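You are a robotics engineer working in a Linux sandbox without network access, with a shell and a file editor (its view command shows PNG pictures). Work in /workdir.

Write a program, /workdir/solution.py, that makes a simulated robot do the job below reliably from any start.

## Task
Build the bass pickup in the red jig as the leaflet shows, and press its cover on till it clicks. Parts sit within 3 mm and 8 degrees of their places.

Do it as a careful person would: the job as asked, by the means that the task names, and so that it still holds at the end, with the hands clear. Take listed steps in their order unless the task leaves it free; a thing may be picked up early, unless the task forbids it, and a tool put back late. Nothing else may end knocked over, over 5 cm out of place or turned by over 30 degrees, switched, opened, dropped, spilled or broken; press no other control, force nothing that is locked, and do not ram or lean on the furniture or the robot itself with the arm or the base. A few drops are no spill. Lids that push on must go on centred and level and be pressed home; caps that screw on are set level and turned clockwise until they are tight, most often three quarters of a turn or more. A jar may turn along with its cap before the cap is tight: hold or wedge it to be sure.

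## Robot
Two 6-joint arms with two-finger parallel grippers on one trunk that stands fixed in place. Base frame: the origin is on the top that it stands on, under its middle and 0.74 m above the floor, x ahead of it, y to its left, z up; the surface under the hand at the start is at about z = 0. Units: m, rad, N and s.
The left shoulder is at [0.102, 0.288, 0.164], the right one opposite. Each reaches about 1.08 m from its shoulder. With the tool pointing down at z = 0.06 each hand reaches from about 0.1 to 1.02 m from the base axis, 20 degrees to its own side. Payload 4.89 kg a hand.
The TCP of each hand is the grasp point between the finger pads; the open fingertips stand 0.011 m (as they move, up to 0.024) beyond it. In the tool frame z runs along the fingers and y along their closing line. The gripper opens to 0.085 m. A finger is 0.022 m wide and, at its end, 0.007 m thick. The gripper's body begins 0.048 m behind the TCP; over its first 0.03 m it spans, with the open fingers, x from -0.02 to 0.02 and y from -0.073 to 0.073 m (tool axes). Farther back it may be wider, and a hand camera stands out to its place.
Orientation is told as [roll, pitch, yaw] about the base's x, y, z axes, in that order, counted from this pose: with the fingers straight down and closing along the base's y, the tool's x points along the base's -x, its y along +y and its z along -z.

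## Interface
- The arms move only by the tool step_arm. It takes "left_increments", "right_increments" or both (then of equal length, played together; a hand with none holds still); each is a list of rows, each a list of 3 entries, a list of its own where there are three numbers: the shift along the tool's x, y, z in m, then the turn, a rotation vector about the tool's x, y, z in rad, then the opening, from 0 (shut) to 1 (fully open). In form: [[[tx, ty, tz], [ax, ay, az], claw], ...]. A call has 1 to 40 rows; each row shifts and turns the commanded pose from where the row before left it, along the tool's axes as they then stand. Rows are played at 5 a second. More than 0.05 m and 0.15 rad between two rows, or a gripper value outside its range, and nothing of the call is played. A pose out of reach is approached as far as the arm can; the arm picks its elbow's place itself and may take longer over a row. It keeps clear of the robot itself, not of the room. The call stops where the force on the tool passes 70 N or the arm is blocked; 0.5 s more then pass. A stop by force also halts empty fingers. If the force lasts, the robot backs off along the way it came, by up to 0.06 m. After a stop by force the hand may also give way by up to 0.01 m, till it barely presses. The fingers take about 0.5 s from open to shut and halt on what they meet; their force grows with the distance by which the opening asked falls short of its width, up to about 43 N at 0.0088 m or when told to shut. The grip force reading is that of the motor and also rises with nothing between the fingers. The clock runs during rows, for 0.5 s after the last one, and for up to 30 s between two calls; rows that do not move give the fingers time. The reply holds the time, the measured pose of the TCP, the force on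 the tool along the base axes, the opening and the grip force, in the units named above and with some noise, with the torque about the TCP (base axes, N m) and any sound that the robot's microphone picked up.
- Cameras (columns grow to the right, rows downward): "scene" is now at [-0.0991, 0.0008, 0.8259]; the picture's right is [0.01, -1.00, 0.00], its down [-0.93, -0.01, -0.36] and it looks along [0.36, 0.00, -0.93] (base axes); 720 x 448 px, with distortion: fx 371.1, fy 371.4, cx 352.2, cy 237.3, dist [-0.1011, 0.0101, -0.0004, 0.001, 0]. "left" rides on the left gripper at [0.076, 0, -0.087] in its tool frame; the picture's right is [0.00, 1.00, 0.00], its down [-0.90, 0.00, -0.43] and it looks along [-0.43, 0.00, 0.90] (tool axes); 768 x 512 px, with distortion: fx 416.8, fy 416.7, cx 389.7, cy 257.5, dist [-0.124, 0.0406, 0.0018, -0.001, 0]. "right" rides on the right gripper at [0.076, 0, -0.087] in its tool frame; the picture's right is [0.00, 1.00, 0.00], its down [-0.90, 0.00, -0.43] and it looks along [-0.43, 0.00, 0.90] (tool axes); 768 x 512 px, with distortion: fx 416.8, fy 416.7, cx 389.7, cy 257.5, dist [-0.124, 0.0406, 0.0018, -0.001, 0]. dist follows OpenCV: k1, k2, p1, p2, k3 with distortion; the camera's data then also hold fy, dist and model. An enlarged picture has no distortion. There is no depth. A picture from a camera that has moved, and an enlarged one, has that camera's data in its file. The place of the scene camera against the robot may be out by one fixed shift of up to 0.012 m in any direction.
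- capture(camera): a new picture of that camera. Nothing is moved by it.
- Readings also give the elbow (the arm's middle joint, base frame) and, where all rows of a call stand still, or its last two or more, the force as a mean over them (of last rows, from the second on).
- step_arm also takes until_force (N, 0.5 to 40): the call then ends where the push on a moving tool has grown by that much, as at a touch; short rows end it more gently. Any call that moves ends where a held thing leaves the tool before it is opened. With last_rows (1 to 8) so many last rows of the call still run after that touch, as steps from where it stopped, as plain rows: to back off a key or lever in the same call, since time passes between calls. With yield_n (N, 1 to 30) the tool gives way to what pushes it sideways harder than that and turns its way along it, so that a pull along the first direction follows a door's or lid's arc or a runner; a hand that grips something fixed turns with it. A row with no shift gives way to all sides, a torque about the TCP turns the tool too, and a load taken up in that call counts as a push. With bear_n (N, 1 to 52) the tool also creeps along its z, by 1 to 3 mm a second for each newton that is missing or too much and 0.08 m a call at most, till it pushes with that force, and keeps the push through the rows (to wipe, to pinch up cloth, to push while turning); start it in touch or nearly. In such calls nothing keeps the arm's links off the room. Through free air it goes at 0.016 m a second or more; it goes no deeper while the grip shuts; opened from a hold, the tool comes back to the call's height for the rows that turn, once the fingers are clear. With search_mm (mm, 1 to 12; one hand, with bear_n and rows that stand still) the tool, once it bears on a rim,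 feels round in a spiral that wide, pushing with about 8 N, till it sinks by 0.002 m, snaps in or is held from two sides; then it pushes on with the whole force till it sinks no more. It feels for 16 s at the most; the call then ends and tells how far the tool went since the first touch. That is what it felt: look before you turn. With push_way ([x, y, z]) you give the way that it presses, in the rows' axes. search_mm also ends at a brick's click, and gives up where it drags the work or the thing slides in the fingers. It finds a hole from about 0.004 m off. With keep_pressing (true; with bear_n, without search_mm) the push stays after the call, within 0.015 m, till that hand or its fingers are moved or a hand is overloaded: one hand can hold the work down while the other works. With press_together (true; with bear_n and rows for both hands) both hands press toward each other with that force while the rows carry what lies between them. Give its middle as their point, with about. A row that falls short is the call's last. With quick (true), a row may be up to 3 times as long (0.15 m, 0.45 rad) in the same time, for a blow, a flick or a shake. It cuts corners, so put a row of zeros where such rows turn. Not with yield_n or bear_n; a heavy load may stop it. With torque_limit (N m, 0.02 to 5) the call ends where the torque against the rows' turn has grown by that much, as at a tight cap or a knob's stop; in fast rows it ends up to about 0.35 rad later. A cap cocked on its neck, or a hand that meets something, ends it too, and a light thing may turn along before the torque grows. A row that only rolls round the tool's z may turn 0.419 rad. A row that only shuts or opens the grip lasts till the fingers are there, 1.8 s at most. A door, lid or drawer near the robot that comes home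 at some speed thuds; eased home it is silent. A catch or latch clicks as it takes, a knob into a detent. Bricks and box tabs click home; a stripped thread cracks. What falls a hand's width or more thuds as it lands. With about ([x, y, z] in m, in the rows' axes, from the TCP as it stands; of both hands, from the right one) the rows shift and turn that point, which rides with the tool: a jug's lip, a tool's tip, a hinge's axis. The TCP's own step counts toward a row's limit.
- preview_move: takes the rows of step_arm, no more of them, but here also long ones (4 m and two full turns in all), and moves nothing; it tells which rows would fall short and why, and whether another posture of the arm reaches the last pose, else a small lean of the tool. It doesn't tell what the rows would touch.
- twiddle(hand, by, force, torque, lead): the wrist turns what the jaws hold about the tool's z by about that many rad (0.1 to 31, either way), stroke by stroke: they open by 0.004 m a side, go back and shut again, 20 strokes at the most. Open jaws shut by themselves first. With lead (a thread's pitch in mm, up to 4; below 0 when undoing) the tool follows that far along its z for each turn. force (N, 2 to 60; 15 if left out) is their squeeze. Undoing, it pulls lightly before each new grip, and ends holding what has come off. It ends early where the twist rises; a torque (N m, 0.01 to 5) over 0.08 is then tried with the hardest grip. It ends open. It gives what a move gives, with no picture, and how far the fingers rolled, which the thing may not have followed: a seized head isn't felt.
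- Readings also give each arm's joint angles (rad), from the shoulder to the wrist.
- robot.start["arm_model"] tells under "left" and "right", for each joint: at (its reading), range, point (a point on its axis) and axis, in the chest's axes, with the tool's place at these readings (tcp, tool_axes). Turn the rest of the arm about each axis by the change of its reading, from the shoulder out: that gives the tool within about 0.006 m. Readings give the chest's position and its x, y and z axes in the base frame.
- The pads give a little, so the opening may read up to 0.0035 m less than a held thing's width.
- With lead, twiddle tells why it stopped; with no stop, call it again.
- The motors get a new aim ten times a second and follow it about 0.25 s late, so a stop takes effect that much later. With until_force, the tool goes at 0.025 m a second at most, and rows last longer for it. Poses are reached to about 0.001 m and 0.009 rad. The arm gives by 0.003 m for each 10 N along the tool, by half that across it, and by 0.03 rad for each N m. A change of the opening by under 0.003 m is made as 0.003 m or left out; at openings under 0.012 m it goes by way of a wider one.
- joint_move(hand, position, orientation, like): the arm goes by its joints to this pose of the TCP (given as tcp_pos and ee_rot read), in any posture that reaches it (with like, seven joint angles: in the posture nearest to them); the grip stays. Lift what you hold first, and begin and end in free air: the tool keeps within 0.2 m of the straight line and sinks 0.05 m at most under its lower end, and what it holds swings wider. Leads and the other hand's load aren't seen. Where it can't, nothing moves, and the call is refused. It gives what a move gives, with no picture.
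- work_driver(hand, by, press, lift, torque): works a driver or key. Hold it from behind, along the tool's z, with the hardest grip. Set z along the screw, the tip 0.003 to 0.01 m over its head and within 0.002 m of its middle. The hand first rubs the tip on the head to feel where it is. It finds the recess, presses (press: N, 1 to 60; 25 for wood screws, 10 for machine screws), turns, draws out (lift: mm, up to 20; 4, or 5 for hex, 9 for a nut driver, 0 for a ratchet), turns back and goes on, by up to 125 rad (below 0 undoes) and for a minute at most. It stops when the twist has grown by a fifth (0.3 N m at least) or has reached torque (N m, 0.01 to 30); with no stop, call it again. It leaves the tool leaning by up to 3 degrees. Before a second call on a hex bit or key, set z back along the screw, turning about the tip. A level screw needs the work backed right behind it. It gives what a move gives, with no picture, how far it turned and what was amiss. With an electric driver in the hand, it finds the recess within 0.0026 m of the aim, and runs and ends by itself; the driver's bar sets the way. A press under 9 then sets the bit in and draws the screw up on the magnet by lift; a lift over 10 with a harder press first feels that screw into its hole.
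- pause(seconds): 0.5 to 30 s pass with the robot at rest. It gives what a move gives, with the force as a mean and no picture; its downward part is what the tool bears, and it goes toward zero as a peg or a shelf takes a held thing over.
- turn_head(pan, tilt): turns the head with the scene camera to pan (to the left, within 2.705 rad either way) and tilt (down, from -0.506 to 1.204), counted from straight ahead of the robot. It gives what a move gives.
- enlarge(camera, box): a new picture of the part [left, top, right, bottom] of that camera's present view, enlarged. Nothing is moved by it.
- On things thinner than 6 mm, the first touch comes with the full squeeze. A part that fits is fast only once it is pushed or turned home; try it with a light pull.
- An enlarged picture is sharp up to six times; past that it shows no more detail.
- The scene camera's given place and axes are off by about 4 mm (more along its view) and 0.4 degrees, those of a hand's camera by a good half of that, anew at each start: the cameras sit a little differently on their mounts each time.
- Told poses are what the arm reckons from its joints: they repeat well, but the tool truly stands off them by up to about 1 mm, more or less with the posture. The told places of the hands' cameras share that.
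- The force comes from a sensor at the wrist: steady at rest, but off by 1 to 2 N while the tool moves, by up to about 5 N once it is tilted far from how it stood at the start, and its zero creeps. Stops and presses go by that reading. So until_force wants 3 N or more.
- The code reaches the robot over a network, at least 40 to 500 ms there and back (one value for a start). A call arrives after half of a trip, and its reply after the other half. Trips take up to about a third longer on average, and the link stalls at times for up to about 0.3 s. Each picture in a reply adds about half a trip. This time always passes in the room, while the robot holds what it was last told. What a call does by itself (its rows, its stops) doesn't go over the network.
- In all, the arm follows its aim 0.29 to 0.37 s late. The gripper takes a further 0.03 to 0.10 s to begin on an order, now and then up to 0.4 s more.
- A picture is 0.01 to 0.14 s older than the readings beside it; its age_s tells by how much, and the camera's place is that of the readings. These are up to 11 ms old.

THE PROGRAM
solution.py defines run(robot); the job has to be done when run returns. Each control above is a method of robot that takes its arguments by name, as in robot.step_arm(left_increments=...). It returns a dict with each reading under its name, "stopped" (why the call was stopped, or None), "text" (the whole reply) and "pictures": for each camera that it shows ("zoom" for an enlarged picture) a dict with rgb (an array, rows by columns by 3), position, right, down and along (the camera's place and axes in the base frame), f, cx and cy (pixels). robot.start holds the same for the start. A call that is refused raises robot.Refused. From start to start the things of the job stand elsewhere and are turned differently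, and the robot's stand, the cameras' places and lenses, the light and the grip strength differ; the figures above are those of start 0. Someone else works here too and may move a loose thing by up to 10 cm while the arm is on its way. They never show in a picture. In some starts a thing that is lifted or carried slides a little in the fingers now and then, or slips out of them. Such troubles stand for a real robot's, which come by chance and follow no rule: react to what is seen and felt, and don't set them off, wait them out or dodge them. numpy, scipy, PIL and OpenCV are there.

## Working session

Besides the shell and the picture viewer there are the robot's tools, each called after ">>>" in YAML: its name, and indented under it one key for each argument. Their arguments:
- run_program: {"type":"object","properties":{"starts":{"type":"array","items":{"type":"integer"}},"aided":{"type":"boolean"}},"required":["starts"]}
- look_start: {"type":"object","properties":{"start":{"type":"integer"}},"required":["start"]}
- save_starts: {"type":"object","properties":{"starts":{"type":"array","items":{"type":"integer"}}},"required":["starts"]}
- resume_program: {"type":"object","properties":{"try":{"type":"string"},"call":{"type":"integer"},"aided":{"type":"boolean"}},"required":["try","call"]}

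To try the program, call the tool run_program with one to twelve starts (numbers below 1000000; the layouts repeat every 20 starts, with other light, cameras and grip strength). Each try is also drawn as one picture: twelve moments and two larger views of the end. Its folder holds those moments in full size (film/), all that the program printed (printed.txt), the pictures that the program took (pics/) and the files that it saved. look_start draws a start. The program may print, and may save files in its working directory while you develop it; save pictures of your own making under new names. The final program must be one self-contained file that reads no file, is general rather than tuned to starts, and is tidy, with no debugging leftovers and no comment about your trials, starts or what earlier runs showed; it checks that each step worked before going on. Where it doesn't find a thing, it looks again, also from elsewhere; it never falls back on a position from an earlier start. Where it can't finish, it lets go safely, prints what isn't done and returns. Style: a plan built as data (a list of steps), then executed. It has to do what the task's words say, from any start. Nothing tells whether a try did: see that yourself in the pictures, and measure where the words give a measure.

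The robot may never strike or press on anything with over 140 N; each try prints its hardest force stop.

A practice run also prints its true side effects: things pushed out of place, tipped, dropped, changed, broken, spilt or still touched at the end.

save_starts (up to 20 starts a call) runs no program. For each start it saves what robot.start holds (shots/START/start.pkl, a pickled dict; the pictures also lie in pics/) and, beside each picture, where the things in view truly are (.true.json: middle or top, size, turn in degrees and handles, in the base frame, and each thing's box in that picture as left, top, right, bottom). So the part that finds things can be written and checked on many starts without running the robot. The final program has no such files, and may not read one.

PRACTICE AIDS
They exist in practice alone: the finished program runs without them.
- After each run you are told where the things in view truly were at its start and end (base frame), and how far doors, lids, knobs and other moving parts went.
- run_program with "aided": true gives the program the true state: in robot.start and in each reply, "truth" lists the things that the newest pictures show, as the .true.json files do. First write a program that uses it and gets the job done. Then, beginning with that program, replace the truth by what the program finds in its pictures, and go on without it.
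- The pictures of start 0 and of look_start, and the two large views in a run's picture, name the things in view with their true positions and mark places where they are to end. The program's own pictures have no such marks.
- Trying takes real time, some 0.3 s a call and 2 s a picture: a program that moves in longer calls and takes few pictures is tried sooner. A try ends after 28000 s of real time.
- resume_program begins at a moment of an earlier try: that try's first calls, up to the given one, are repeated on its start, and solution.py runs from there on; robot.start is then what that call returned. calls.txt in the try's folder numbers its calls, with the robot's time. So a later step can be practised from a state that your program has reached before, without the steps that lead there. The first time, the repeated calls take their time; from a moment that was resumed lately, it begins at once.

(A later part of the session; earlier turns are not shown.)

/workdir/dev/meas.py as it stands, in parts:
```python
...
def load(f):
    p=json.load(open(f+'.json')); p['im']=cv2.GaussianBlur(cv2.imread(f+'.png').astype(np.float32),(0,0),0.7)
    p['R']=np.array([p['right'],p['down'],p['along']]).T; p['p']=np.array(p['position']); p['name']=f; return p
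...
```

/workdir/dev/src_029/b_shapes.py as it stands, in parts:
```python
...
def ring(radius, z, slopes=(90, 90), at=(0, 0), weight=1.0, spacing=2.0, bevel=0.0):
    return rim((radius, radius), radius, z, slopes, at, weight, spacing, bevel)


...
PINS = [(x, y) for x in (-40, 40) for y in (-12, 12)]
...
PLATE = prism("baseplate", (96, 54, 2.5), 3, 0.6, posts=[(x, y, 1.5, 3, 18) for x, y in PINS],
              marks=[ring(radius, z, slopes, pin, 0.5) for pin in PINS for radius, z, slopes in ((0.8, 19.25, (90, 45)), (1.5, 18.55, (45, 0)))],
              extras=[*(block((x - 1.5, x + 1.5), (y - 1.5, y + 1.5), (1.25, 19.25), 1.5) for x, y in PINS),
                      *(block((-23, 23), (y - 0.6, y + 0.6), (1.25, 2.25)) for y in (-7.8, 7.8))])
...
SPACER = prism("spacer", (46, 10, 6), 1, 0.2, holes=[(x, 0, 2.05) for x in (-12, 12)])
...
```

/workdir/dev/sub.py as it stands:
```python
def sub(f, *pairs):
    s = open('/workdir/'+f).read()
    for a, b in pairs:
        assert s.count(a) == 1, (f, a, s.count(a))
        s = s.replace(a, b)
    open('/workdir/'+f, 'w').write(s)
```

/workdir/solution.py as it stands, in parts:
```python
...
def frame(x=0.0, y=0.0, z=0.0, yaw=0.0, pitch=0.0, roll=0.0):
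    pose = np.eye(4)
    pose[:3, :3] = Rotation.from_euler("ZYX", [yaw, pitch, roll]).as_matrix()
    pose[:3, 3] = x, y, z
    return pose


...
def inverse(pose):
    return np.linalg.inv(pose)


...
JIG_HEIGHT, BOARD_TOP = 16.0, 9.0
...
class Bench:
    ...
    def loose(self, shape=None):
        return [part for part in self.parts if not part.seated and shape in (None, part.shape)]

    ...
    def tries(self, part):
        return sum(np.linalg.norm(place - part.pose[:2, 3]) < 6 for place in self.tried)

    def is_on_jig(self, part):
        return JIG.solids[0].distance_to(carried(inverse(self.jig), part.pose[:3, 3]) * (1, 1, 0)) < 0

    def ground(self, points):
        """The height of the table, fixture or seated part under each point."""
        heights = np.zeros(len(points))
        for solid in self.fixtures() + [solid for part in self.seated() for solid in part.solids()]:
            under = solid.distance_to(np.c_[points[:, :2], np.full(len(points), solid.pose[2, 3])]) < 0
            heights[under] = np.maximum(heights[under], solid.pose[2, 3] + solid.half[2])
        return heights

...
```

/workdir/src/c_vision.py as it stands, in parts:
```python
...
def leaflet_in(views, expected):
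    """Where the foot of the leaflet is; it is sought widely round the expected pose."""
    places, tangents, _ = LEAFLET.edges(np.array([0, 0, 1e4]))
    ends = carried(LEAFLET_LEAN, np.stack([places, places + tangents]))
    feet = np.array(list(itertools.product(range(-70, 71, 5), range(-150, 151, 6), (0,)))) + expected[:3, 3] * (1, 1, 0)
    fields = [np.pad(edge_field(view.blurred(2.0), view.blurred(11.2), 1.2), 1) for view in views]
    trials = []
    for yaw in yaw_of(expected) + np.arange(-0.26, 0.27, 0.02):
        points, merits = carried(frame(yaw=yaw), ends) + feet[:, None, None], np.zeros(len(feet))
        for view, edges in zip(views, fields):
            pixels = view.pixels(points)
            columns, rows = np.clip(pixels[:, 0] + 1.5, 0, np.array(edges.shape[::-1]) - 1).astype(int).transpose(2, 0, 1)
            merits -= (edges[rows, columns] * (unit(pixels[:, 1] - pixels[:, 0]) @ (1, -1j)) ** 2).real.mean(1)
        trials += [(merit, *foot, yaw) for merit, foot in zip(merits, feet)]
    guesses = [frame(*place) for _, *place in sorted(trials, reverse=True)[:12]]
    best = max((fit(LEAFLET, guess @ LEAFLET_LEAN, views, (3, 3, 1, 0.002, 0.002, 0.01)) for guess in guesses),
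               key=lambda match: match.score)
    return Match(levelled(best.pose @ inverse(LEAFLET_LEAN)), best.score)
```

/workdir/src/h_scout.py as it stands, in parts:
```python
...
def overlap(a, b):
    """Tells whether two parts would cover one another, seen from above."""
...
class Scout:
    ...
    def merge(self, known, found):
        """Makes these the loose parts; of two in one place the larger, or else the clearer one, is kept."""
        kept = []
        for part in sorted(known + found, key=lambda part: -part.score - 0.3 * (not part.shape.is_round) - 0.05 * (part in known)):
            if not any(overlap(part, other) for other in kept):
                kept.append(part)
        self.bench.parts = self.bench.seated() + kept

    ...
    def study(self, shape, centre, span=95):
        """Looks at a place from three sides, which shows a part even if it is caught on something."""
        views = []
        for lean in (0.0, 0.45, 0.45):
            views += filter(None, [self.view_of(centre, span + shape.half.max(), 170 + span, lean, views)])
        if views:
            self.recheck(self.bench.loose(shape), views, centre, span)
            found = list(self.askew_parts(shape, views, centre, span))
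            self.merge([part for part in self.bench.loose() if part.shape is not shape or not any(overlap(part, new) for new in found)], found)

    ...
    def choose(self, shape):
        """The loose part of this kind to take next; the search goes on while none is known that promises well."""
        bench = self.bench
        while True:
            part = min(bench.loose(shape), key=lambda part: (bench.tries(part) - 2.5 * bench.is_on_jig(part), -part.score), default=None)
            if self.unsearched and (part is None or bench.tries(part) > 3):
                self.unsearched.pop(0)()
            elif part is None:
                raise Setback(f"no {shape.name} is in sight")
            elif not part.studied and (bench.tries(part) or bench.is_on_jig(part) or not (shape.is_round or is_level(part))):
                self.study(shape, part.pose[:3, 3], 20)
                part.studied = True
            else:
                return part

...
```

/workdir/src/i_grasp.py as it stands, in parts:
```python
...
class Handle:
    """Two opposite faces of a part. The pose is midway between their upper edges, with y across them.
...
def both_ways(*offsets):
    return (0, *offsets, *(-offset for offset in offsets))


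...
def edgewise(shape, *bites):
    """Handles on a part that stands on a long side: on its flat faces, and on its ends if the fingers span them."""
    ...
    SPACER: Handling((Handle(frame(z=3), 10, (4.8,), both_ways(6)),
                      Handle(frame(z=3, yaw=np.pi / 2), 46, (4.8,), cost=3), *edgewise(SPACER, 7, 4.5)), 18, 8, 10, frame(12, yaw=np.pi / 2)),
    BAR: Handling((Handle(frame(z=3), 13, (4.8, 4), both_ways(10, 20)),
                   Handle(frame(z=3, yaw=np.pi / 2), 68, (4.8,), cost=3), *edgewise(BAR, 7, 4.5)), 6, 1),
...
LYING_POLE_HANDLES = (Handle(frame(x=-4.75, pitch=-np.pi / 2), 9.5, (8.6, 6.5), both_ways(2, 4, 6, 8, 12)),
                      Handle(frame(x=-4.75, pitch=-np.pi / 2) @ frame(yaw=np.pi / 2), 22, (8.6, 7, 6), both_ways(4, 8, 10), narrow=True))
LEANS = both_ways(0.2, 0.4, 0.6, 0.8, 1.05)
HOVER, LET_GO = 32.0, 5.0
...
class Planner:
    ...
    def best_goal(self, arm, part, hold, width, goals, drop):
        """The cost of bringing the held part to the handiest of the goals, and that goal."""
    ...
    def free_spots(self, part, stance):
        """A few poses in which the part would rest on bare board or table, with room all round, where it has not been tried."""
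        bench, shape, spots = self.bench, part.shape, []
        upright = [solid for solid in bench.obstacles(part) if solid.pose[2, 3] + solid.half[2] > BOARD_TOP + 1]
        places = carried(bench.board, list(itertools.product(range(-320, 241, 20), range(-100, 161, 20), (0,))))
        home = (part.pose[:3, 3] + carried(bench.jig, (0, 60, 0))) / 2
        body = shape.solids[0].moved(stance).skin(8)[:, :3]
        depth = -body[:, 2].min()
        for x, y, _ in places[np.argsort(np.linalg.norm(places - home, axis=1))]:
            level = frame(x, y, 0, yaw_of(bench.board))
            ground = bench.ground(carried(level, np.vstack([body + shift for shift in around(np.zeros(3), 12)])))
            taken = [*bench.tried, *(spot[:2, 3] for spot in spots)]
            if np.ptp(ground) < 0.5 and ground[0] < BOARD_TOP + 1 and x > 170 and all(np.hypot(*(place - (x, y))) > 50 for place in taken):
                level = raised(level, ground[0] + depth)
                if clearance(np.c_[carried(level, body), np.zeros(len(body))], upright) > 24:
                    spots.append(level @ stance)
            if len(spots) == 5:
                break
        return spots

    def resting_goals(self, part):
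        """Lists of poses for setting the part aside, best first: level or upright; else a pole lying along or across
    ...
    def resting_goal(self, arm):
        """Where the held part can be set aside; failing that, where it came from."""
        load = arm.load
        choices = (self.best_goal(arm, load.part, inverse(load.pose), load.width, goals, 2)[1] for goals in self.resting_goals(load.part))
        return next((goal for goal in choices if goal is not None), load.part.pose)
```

```bash
cd /workdir && cp -r src dev/src_031 && PYTHONPATH=dev python3 - <<'EOF'
from sub import sub
sub('src/b_shapes.py',
("""              marks=[ring(radius, z, slopes, pin, 0.5) for pin in PINS for radius, z, slopes in ((0.8, 19.25, (90, 45)), (1.5, 18.55, (45, 0)))],""",
"""              marks=[ring(radius, z, slopes, pin, 0.5) for pin in PINS
                     for radius, z, slopes in ((0.8, 19.25, (90, 45)), (1.5, 18.55, (45, 0)))],"""))
sub('src/h_scout.py',
("""            self.merge([part for part in self.bench.loose() if part.shape is not shape or not any(overlap(part, new) for new in found)], found)""",
"""            kept = [part for part in self.bench.loose() if part.shape is not shape or not any(overlap(part, new) for new in found)]
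            self.merge(kept, found)"""),
("""            part = min(bench.loose(shape), key=lambda part: (bench.tries(part) - 2.5 * bench.is_on_jig(part), -part.score), default=None)""",
"""            part = min(bench.loose(shape), default=None,
                       key=lambda part: (bench.tries(part) - 2.5 * bench.is_on_jig(part), -part.score))"""))
sub('src/i_grasp.py',
("""                      Handle(frame(z=3, yaw=np.pi / 2), 46, (4.8,), cost=3), *edgewise(SPACER, 7, 4.5)), 18, 8, 10, frame(12, yaw=np.pi / 2)),""",
"""                      Handle(frame(z=3, yaw=np.pi / 2), 46, (4.8,), cost=3), *edgewise(SPACER, 7, 4.5)),
                     18, 8, 10, frame(12, yaw=np.pi / 2)),"""),
("""                      Handle(frame(x=-4.75, pitch=-np.pi / 2) @ frame(yaw=np.pi / 2), 22, (8.6, 7, 6), both_ways(4, 8, 10), narrow=True))""",
"""                      Handle(frame(x=-4.75, pitch=-np.pi / 2) @ frame(yaw=np.pi / 2), 22, (8.6, 7, 6), both_ways(4, 8, 10),
                             narrow=True))"""),
("""            if np.ptp(ground) < 0.5 and ground[0] < BOARD_TOP + 1 and x > 170 and all(np.hypot(*(place - (x, y))) > 50 for place in taken):""",
"""            untried = all(np.hypot(*(place - (x, y))) > 50 for place in taken)
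            if np.ptp(ground) < 0.5 and ground[0] < BOARD_TOP + 1 and x > 170 and untried:"""),
("""        choices = (self.best_goal(arm, load.part, inverse(load.pose), load.width, goals, 2)[1] for goals in self.resting_goals(load.part))""",
"""        choices = (self.best_goal(arm, load.part, inverse(load.pose), load.width, goals, 2)[1]
                   for goals in self.resting_goals(load.part))"""))
sub('src/c_vision.py',
("    trials = []\n", "    places_tried = []\n"),
("        trials += [(merit", "        places_tried += [(merit"),
("sorted(trials, reverse=True)", "sorted(places_tried, reverse=True)"))
sub('src/c_vision.py',
("    places_tried = []\n", "    candidates = []\n"),
("        places_tried += [(merit", "        candidates += [(merit"),
("sorted(places_tried, reverse=True)", "sorted(candidates, reverse=True)"))
EOF
python3 dev/build.py && wc -l solution.py && awk 'length>135 {print FILENAME": "FNR": "length}' solution.py; grep -n "candidates" solution.py | head; sed -n 420,860p solution.py
```

```text
1848 lines
1848 solution.py
467:    candidates = []
474:        candidates += [(merit, *foot, yaw) for merit, foot in zip(merits, feet)]
475:    guesses = [frame(*place) for _, *place in sorted(candidates, reverse=True)[:12]]


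def plan_of(view, centre, span, pitch):
    """Points on a level square about the centre, and the edge field there."""
    run = 4 * pitch * np.ceil(span / pitch / 4)
    run = np.arange(-run, run - pitch / 2, pitch)
    points = centre + np.stack([*np.meshgrid(run, run), np.zeros((len(run), len(run)))], -1)
    shown = cv2.erode(np.kron(view.shows(points[::4, ::4]), np.ones((4, 4), np.uint8)), np.ones((5, 5)))
    return points, shown * edge_field(view.colours(points, 0.5 * pitch), view.colours(points, 3 * pitch), 0.3 + 6 * view.noise)


def sweep(view, shape, upright, centre, span, pitch, least):
    """Poses, best first, at which the outline of a shape from above shows near the centre.

    The shape stands as in the pose upright, turned by any angle.
    """
    places, tangents, weights = shape.edges(carried(inverse(upright), (0.01, 0, 1e4)))
    places, tangents = carried(upright, places), tangents @ upright[:3, :3].T
    flat = np.abs(tangents[:, 2]) < 0.8
    spots, turns, weights = places[flat, :2] @ (1, 1j), tangents[flat, :2] @ (1, 1j), weights[flat]
    radius, top = np.abs(spots).max(), np.median(places[flat, 2])
    points, field = plan_of(view, centre + (0, 0, top), span + radius + 2, pitch)
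    size = fft.next_fast_len(len(points))
    spectrum = fft.fft2(field.astype(np.complex64), (size, size))
    stands_round = shape.is_round and tilt_of(upright) < 0.1
    yaws = np.linspace(0, np.pi, 1 if stands_round else int(2.2 * radius / pitch), endpoint=False)
    best, best_yaw = np.zeros(field.shape), np.zeros(field.shape)
    for yaw in yaws:
        cells = np.round(spots * np.exp(1j * yaw) / pitch)
        stencil = np.zeros((size, size), np.complex64)
        np.add.at(stencil, (cells.imag.astype(int), cells.real.astype(int)),
                  -weights * (turns / np.abs(turns) * np.exp(1j * yaw)) ** 2 / weights.sum())
        merit = fft.ifft2(spectrum * np.conj(fft.fft2(stencil))).real[:len(points), :len(points)]
        best, best_yaw = np.maximum(best, merit), np.where(merit > best, yaw, best_yaw)
    best[np.abs(points[..., :2] - centre[:2]).max(2) > span] = 0
    peaks = (best > least) & (best >= cv2.dilate(best, np.ones((int(8 / pitch) + 1,) * 2)))
    order = np.argsort(-best[peaks])
    return [Match(frame(x, y, centre[2], yaw) @ upright, merit)
            for (x, y, _), yaw, merit in zip(points[peaks][order], best_yaw[peaks][order], best[peaks][order])]


def leaflet_in(views, expected):
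    """Where the foot of the leaflet is; it is sought widely round the expected pose."""
    places, tangents, _ = LEAFLET.edges(np.array([0, 0, 1e4]))
    ends = carried(LEAFLET_LEAN, np.stack([places, places + tangents]))
    feet = np.array(list(itertools.product(range(-70, 71, 5), range(-150, 151, 6), (0,)))) + expected[:3, 3] * (1, 1, 0)
    fields = [np.pad(edge_field(view.blurred(2.0), view.blurred(11.2), 1.2), 1) for view in views]
    candidates = []
    for yaw in yaw_of(expected) + np.arange(-0.26, 0.27, 0.02):
        points, merits = carried(frame(yaw=yaw), ends) + feet[:, None, None], np.zeros(len(feet))
        for view, edges in zip(views, fields):
            pixels = view.pixels(points)
            columns, rows = np.clip(pixels[:, 0] + 1.5, 0, np.array(edges.shape[::-1]) - 1).astype(int).transpose(2, 0, 1)
            merits -= (edges[rows, columns] * (unit(pixels[:, 1] - pixels[:, 0]) @ (1, -1j)) ** 2).real.mean(1)
        candidates += [(merit, *foot, yaw) for merit, foot in zip(merits, feet)]
    guesses = [frame(*place) for _, *place in sorted(candidates, reverse=True)[:12]]
    best = max((fit(LEAFLET, guess @ LEAFLET_LEAN, views, (3, 3, 1, 0.002, 0.002, 0.01)) for guess in guesses),
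               key=lambda match: match.score)
    return Match(levelled(best.pose @ inverse(LEAFLET_LEAN)), best.score)


# ---------------------------------------------------------------- the robot's shape and joints

DOWN = np.diag([-1.0, 1.0, -1.0, 1.0])
LENS = twisted([75.8, 0, -87.1, 0, 0, 0]) @ frame(pitch=-0.445) @ frame(yaw=np.pi / 2)
FULL_GAP, PAD_GIVE = 85.2, 3.8
SHOULDER = np.array([60.0, -420.0, 164.0])
UPPER_ARM, FOREARM, SIDESTEP, WRIST, HAND = 425.0, 392.0, 134.0, 100.0, 242.0
JOINT_LOW = np.array([-2.9, -1.6, 0.15, -1.1, 0.3, -2.95])
JOINT_HIGH = np.array([2.9, 1.9, 2.775, 4.7, 2.85, 2.95])
HAND_BALLS = np.array([(0, -22, -68, 22), (0, 22, -68, 22), (0, 0, -95, 42), (0, 0, -125, 40), (55, 0, -112, 14), (82, 0, -100, 25)])
BASE_BALLS = np.array([(60, -420, z, radius) for z, radius in ((30, 75), (70, 65), (110, 60), (164, 60))])
MAST = [block((-48, 48), (-48, 48), (0, 70), 48), block((-100, 72), (-34, 34), (60, 122), 15),
        Solid(frame(-85, 0, 470, pitch=-0.2), np.array([24.0, 24.0, 380.0]), 24)]


def finger_reach(gap):
    """How far the fingertips stand beyond the TCP."""
    return np.sqrt(57.15 ** 2 - (gap / 2 - 5) ** 2) - 33.0


@lru_cache(maxsize=None)
def fingers(gap):
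    """The pads, backs and links of both fingers, in the tool frame."""
    tip, inner = finger_reach(gap), gap / 2
    swing = np.arcsin(37.6 / 57.15) - np.arcsin((inner - 5) / 57.15)
    knuckle, crank = (inner + 8, tip - 45), (30.6 + 32 * np.cos(swing - 0.13), -84.5 + 32 * np.sin(swing - 0.13))
    solids = []
    for side in (-1, 1):
        def at(y, z):
            return side * y, z
        solids += [block((-11, 11), (side * inner, side * (inner + back)), (tip - start, tip - end))
                   for back, start, end in ((7.5, 0, 10), (11, 10, 19), (15, 19, 45))]
        solids += [strut(at(*knuckle), at(12.7, -78), 39, 13),
                   strut(at(inner + 25, tip - 51), at(*crank), 28, 14),
                   strut(at(*knuckle), at(inner + 25, tip - 51), 28, 14)]
    return solids


@lru_cache(maxsize=None)
def finger_balls(gap):
    return np.vstack([solid.skin(5.5 if solid.half[0] < 12 else 14) for solid in fingers(gap)])


def mirrored(poses, side):
    """The left arm is the mirror image of the right one."""
    flip = np.array([1.0, -side, 1.0, 1.0])
    return poses * flip[:, None] * flip


def arm_axes(heading):
    zero = np.zeros_like(heading)
    return np.stack([np.cos(heading), np.sin(heading), zero], -1), np.stack([-np.sin(heading), np.cos(heading), zero], -1)


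def joints_for(poses, side):
    """Joint angles, elbow up, for an array of tool poses; NaN where there are none."""
    poses = mirrored(np.asarray(poses).reshape(-1, 4, 4), side)
    along = poses[:, :3, 2]
    wrist = poses[:, :3, 3] - HAND * along - SHOULDER
    with np.errstate(invalid="ignore"):
        heading = np.arctan2(wrist[:, 1], wrist[:, 0]) - np.arcsin(SIDESTEP / np.hypot(wrist[:, 0], wrist[:, 1]))
        ahead, aside = arm_axes(heading)
        link = unit(np.cross(along, aside))
        out, up = ((wrist - WRIST * link) * ahead).sum(1), (wrist - WRIST * link)[:, 2]
        elbow = np.arccos((out ** 2 + up ** 2 - UPPER_ARM ** 2 - FOREARM ** 2) / (2 * UPPER_ARM * FOREARM))
    lift = np.arctan2(out, up) - np.arctan2(FOREARM * np.sin(elbow), UPPER_ARM + FOREARM * np.cos(elbow))
    nod = lift + elbow + np.arctan2(link[:, 2], (link * ahead).sum(1))
    lean = np.arccos(np.clip((along * aside).sum(1), -1, 1))
    roll = np.arctan2((link * poses[:, :3, 1]).sum(1), -(link * poses[:, :3, 0]).sum(1))
    return np.stack([heading, lift, elbow, nod, lean, roll], 1)


def posture(joints, side):
    """The tool poses at these joint angles, and balls that cover the arm from shoulder to flange."""
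    heading, lift, elbow, nod, lean, roll = joints.T
    ahead, aside = arm_axes(heading)

    def pointing(angle):
        return ahead * np.sin(angle)[:, None] + np.outer(np.cos(angle), [0, 0, 1])

    bend = SHOULDER + UPPER_ARM * pointing(lift)
    end = bend + FOREARM * pointing(lift + elbow)
    link = pointing(lift + elbow - nod + np.pi / 2)
    wrist = end + SIDESTEP * aside + WRIST * link
    along = aside * np.cos(lean)[:, None] + np.cross(aside, link) * np.sin(lean)[:, None]
    across = np.cross(link, along) * np.sin(roll)[:, None] - link * np.cos(roll)[:, None]
    poses = np.tile(np.eye(4), (len(joints), 1, 1))
    poses[:, :3] = np.stack([across, np.cross(along, across), along, wrist + HAND * along], 2)
    limbs = [(SHOULDER + 40 * aside, SHOULDER + 158 * aside, 60, 5),
             (SHOULDER + 138 * aside, bend + 138 * aside, 52, 12),
             (bend + 27 * aside, bend + 147 * aside, 56, 4),
             (bend + 7 * aside, end + 7 * aside, 40, 12),
             (end - 13 * aside, end + SIDESTEP * aside, 42, 6),
             (wrist - 110 * link, wrist + 10 * link, 42, 5),
             (wrist - 20 * along, wrist + 90 * along, 42, 5)]
    balls = np.stack([np.c_[a + (b - a) * k, np.full(len(joints), radius)]
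                      for a, b, radius, count in limbs for k in np.linspace(0, 1, count)], 1)
    return mirrored(poses, side), balls * [1, -side, 1, 1]


def ball_gap(a, b):
    return (np.linalg.norm(a[:, :, None, :3] - b[:, None, :, :3], axis=3) - a[:, :, None, 3] - b[:, None, :, 3]).min((1, 2))


def placed_balls(poses, balls):
    centres = np.einsum("nij,kj->nki", poses[:, :3, :3], balls[:, :3]) + poses[:, None, :3, 3]
    return np.concatenate([centres, np.broadcast_to(balls[:, 3:], centres.shape[:2] + (1,))], 2)


def arm_balls(poses, side, gap):
    """For each tool pose, balls round the arm from its base to its fingers; None if it cannot take them all."""
    joints = joints_for(poses, side)
    if not ((joints > JOINT_LOW) & (joints < JOINT_HIGH)).all():
        return None
    limbs = posture(joints, side)[1]
    base = np.tile(BASE_BALLS * (1, -side, 1, 1), (len(joints), 1, 1))
    hand = placed_balls(poses, np.vstack([HAND_BALLS, finger_balls(gap)[::20]]))
    root, forearm, wrist = np.concatenate([base, limbs[:, :17]], 1), limbs[:, 21:33], limbs[:, 33:]
    if min(ball_gap(hand, root).min() - 28, ball_gap(wrist, root).min() - 40, ball_gap(hand, forearm).min() - 22) < 0:
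        return None
    return np.concatenate([base, limbs, hand[:, :len(HAND_BALLS)]], 1)


# ---------------------------------------------------------------- driving an arm

TOUCH_GIVE = 0.5


class Arm:
    """One arm: its readings, the pose that it was last told to take, and its camera."""

    def __init__(self, robot, name):
        self.robot, self.name, self.side = robot, name, 1 if name == "left" else -1
        self.optics = robot.start["pictures"][name]
        self.offset, self.lens_error = np.zeros(3), np.eye(4)
        self.heard_click, self.barred = False, []
        self.read(robot.start)
        self.aim, self.width, self.load = self.pose, FULL_GAP, None

    def read(self, reply):
        roll, pitch, yaw = reply[f"{self.name}_ee_rot"]
        self.pose = frame(*np.multiply(reply[f"{self.name}_tcp_pos"], 1000) + self.offset, yaw, pitch, roll) @ DOWN
        self.gap = 1000 * reply[f"{self.name}_finger_gap"]
        self.stopped, self.time = reply.get("stopped"), reply["time_s"]
        self.heard_click |= any(sound in reply.get("text", "") for sound in ("click", "snap"))

    def shift_origin(self, shift):
        """Makes the arm's readings agree with the model of the bench."""
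        self.offset, self.pose, self.aim = self.offset + shift, shifted(self.pose, shift), shifted(self.aim, shift)

    def increments(self, poses):
        steps = [twist_of(inverse(a) @ b) for a, b in zip([self.aim, *poses], poses)]
        rows = [[(step[:3] / 1000).tolist(), step[3:].tolist(), min(self.width / FULL_GAP, 1.0)] for step in steps]
        return {f"{self.name}_increments": rows}

    def can_play(self, poses):
        """Asks the robot whether it reaches all of these poses."""
        sample = [poses[k] for k in np.unique(np.linspace(0, len(poses) - 1, 36).round().astype(int))]
        try:
            return "fall short" not in self.robot.preview_move(**self.increments(sample))["text"]
        except self.robot.Refused:
            return False

    def is_barred_from(self, pose):
        """Tells whether no way was found to a pose close to this one."""
        gaps = (twist_of(inverse(pose) @ other) for other in self.barred)
        return any(np.linalg.norm(gap[:3]) < 20 and np.linalg.norm(gap[3:]) < 0.12 for gap in gaps)

    def play(self, poses, **options):
        """Goes through the poses; tells whether it came to the last one."""
        for first in range(0, len(poses), 40):
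            batch = poses[first:first + 40]
            try:
                self.read(self.robot.step_arm(**self.increments(batch), **options))
            except self.robot.Refused as refusal:
                raise Setback(f"the {self.name} arm refuses a move: {refusal}") from refusal
            miss = twist_of(inverse(batch[-1]) @ self.pose)
            if self.stopped or "bear_n" in options or np.linalg.norm(miss[:3]) > 4 or np.linalg.norm(miss[3:]) > 0.04:
                self.aim = self.pose
                return False
            self.aim = batch[-1] @ twisted(miss * (0.5, 0.5, 0.5, 0.2, 0.2, 0.2) * (not options))
        return True

    def move(self, pose, step=20):
        return self.play([*line_between(self.aim, pose, step), pose])

    def feel(self, pose, force=4, step=5):
        """Goes slowly toward the pose; tells whether it touched something on the way."""
        return not self.play(line_between(self.aim, pose, step), until_force=force)

    def bear_down(self, force, radius):
        """Pushes straight down, while it goes once round a small circle and twists to and fro."""
        centre = frame(*self.aim[:3, 3])
        circle = [centre @ frame(*shift, yaw=0.01 * radius * twist) @ inverse(centre) @ self.aim
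                  for shift, twist in zip(around(np.zeros(3), radius), itertools.cycle((1, 0, -1, 0)))]
        self.play([self.aim] * 5 + circle + [self.aim] * 5, bear_n=force, push_way=(-self.aim[2, :3]).tolist())

    def height_above(self, pose):
        """How far above a pose the tool stands, where it bears lightly on something."""
        return self.pose[2, 3] + TOUCH_GIVE - pose[2, 3]

    def rise(self, height):
        return self.move(raised(self.aim, height), 8)

    def has_load(self):
        return self.load is not None and self.gap > self.load.width - PAD_GIVE

    def check_load(self):
        if self.load is not None and not self.has_load():
            raise Setback(f"the {self.load.part.shape.name} slipped out")

    def held_part(self):
        return Part(self.load.part.shape, self.pose @ self.load.pose)

    def grip(self, width):
        self.width = float(np.clip(width, 0, FULL_GAP))
        self.play([self.aim] * 3)

    def photograph(self, points):
        """An enlarged picture that takes in the points."""
        optics = self.optics
        height, width = np.shape(optics["rgb"])[:2]
        seen = carried(inverse(self.pose @ LENS), points)
        slopes = np.clip(seen[:, :2] / np.maximum(seen[:, 2:], 1), -1.2, 1.2)
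        squares, (k1, k2) = (slopes ** 2).sum(1, keepdims=True), optics.get("dist", (0, 0))[:2]
        pixels = slopes * (1 + k1 * squares + k2 * squares ** 2) * optics["f"] + (optics["cx"], optics["cy"])
        low, high = np.clip([pixels.min(0) - 10, pixels.max(0) + 10], 0, (width, height))
        size = np.array([width, height]) * max(((high - low) / (width, height)).max(), 1 / 5)
        corner = np.clip((low + high - size) / 2, 0, (width, height) - size)
        reply = self.robot.enlarge(camera=self.name, box=[int(v) for v in (*corner, *(corner + size))])
        blinds = [Solid(self.pose @ solid.pose, solid.half + 1.2) for solid in fingers(round(self.gap))]
        return View(reply["pictures"]["zoom"], self.offset, self.lens_error, blinds)


# ---------------------------------------------------------------- the model of the bench

UP = np.array([0.0, 0.0, 1.0])
JIG_HEIGHT, BOARD_TOP = 16.0, 9.0
TABLE = block((-2000, 2000), (-2000, 2000), (-500, 0))
ALL_LOW_THINGS = TABLE.moved(frame(z=38))
RACK_HOLES = [(x, y, -7) for x in (-235, -195, -155, -115) for y in (33, 85)]
FIXTURES = [block((-260, 260), (-115, 115), (-30, -7), 8),
            *(block((-250, -100), (y - 13, y + 13), (-7, 2)) for y in (33, 85)),
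            *(block((x - 4, x + 4), (-13, 23), (-7, 1)) for x in (145, 205)),
            *(block((x - 4, x + 4), (86, 94), (-7, 1)) for x in (88, 132)),
            *(block((x - 3, x + 3), (71, 105), (-7, 1)) for x in (180, 225))]
LEAFLET_UNSEEN = block((360, 760), (-290, 460), (0, 275))
LEAFLET_BODY = block((-214, 214), (-156, 156), (-130, 2)).moved(LEAFLET_LEAN)


@dataclass(eq=False)
class Part:
    """A part, and how well it showed. A studied one has been seen from several sides where it lies."""
    shape: Shape
    pose: np.ndarray
    score: float = 1.0
    seated: bool = False
    studied: bool = False

    def solids(self):
        return [solid.moved(self.pose) for solid in self.shape.solids]


@dataclass(eq=False)
class Load:
    """A part in a hand, its pose in the tool frame, and its width between the fingers."""
    part: Part
    pose: np.ndarray
    width: float

    def balls(self):
        return np.vstack([solid.moved(self.pose).skin(7) for solid in self.part.shape.solids])


@dataclass(eq=False)
class Bench:
    """Where the jig, the board with its holders, the leaflet and the parts are.

    The board's frame is that of the jig when it was first seen. Tried are the places reached for in the present step.
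    """
    jig: np.ndarray = None
    board: np.ndarray = None
    leaflet: np.ndarray = None
    parts: list = field(default_factory=list)
    tried: list = field(default_factory=list)

    def fixtures(self):
        if self.jig is None:
            return [TABLE.moved(frame(z=70))]
        return [TABLE, JIG.solids[0].moved(self.jig), *(solid.moved(self.board) for solid in FIXTURES)]

    def move_jig(self, pose):
        """Moves the jig, and what is seated in it, to this place and heading."""
        pose = frame(*pose[:2, 3], JIG_HEIGHT, yaw_of(pose))
        for part in self.seated():
            part.pose = pose @ inverse(self.jig) @ part.pose
        self.jig, self.board = pose, pose if self.board is None else self.board

    def tall_things(self):
        return [*MAST, LEAFLET_UNSEEN if self.leaflet is None else LEAFLET_BODY.moved(self.leaflet)]

    def obstacles(self, *but):
        """All that is in the way; a faint find among the many edges on the jig does not count."""
        parts = self.seated() + [part for part in self.loose() if part.score > 0.55 or not self.is_on_jig(part)]
        return [*self.fixtures(), *self.tall_things(), *(solid for part in parts if part not in but for solid in part.solids())]

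    def loose(self, shape=None):
        return [part for part in self.parts if not part.seated and shape in (None, part.shape)]

    def seated(self):
        return [part for part in self.parts if part.seated]

    def note_try(self, part):
        self.tried.append(part.pose[:2, 3].copy())

    def tries(self, part):
        return sum(np.linalg.norm(place - part.pose[:2, 3]) < 6 for place in self.tried)

    def is_on_jig(self, part):
        return JIG.solids[0].distance_to(carried(inverse(self.jig), part.pose[:3, 3]) * (1, 1, 0)) < 0

    def ground(self, points):
        """The height of the table, fixture or seated part under each point."""
        heights = np.zeros(len(points))
        for solid in self.fixtures() + [solid for part in self.seated() for solid in part.solids()]:
            under = solid.distance_to(np.c_[points[:, :2], np.full(len(points), solid.pose[2, 3])]) < 0
            heights[under] = np.maximum(heights[under], solid.pose[2, 3] + solid.half[2])
        return heights

    def rests(self, shape, pose):
        """The poses in which a part may rest about here, level or tipped over an edge."""
        if shape.is_round:
            return self.pole_rests(pose)
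        top = carried(pose, (0, 0, shape.half[2]))
        foot = frame(*top[:2], 0, yaw_of(pose))
        spots = shape.solids[0].skin(1.5)[:, :3]
        spots = spots[spots[:, 2] < 0.01 - shape.half[2]]
        spots[:, 2] = self.ground(carried(foot, spots))
        facets = ConvexHull(np.vstack([spots, spots * (1, 1, 0) - UP])).equations
        planes = -facets[facets[:, 2] > 0.6][:, [0, 1, 3]] / facets[facets[:, 2] > 0.6][:, 2:3]
        chosen = [planes[(planes @ (x, y, 1)).argmin()] for x, y in ((0, 0), (5, 0), (-5, 0), (0, 4), (0, -4))]
        poses = [foot @ frame(z=c, pitch=-np.arctan(a), roll=np.arctan(b)) @ frame(z=shape.half[2])
                 for a, b, c in dict.fromkeys(tuple(plane.round(2)) for plane in chosen)]
        return [shifted(rest, (top - carried(rest, (0, 0, shape.half[2]))) * (1, 1, 0)) for rest in poses]

    def pole_rests(self, pose):
        x, y, _ = pose[:3, 3]
        if tilt_of(pose) < 0.8:
            holes = [carried(self.board, RACK_HOLES), *(carried(part.pose, [(along, 0, -12) for along in POLE_XS])
                                                        for part in self.seated() if part.shape is COIL)]
            floors = [z for *centre, z in np.vstack(holes) if np.hypot(*np.subtract(centre, (x, y))) < 3]
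            floors += [*self.ground(pose[None, :3, 3]), *(z for z in self.ground(around(pose[:3, 3], 4)) if z <= BOARD_TOP)]
            return [frame(x, y, z + POLE.half[2]) for z in dict.fromkeys(np.round(floors, 1))]
        heights = self.ground(carried(pose, [(0, side, end) for side in (-1.5, 1.5) for end in (-7, 7)]))
        lying = frame(x, y, heights.max() + POLE.corner, np.arctan2(pose[1, 2], pose[0, 2]), np.pi / 2)
        return [lying] if np.ptp(heights) < 1 else []


# ---------------------------------------------------------------- planning and making moves

LIFTS = sorted(itertools.product((0, 12, 25, 50, 120), repeat=2), key=sum)
PARKING = [(400, 520, 320), (480, 600, 380)]


def swing(start, goal, side):
    """Tool poses along an even turn of all joints, without the start."""
    first, last = joints_for([start, goal], side)
    if np.isnan(first + last).any():
        return [goal]
    rough = posture(np.linspace(first, last, 13), side)[0]
    steps = np.array([twist_of(inverse(a) @ b) for a, b in zip(rough, rough[1:])])
    rows = 12 * max(np.linalg.norm(steps[:, :3], axis=1).max() / 30, np.linalg.norm(steps[:, 3:], axis=1).max() / 0.125)
    return [*posture(np.linspace(first, last, int(rows) + 2), side)[0][1:-1], goal]


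class Pilot:
    """Moves one arm at a time, clear of everything in the model of the bench."""

    def __init__(self, robot, bench):
        self.bench = bench
```

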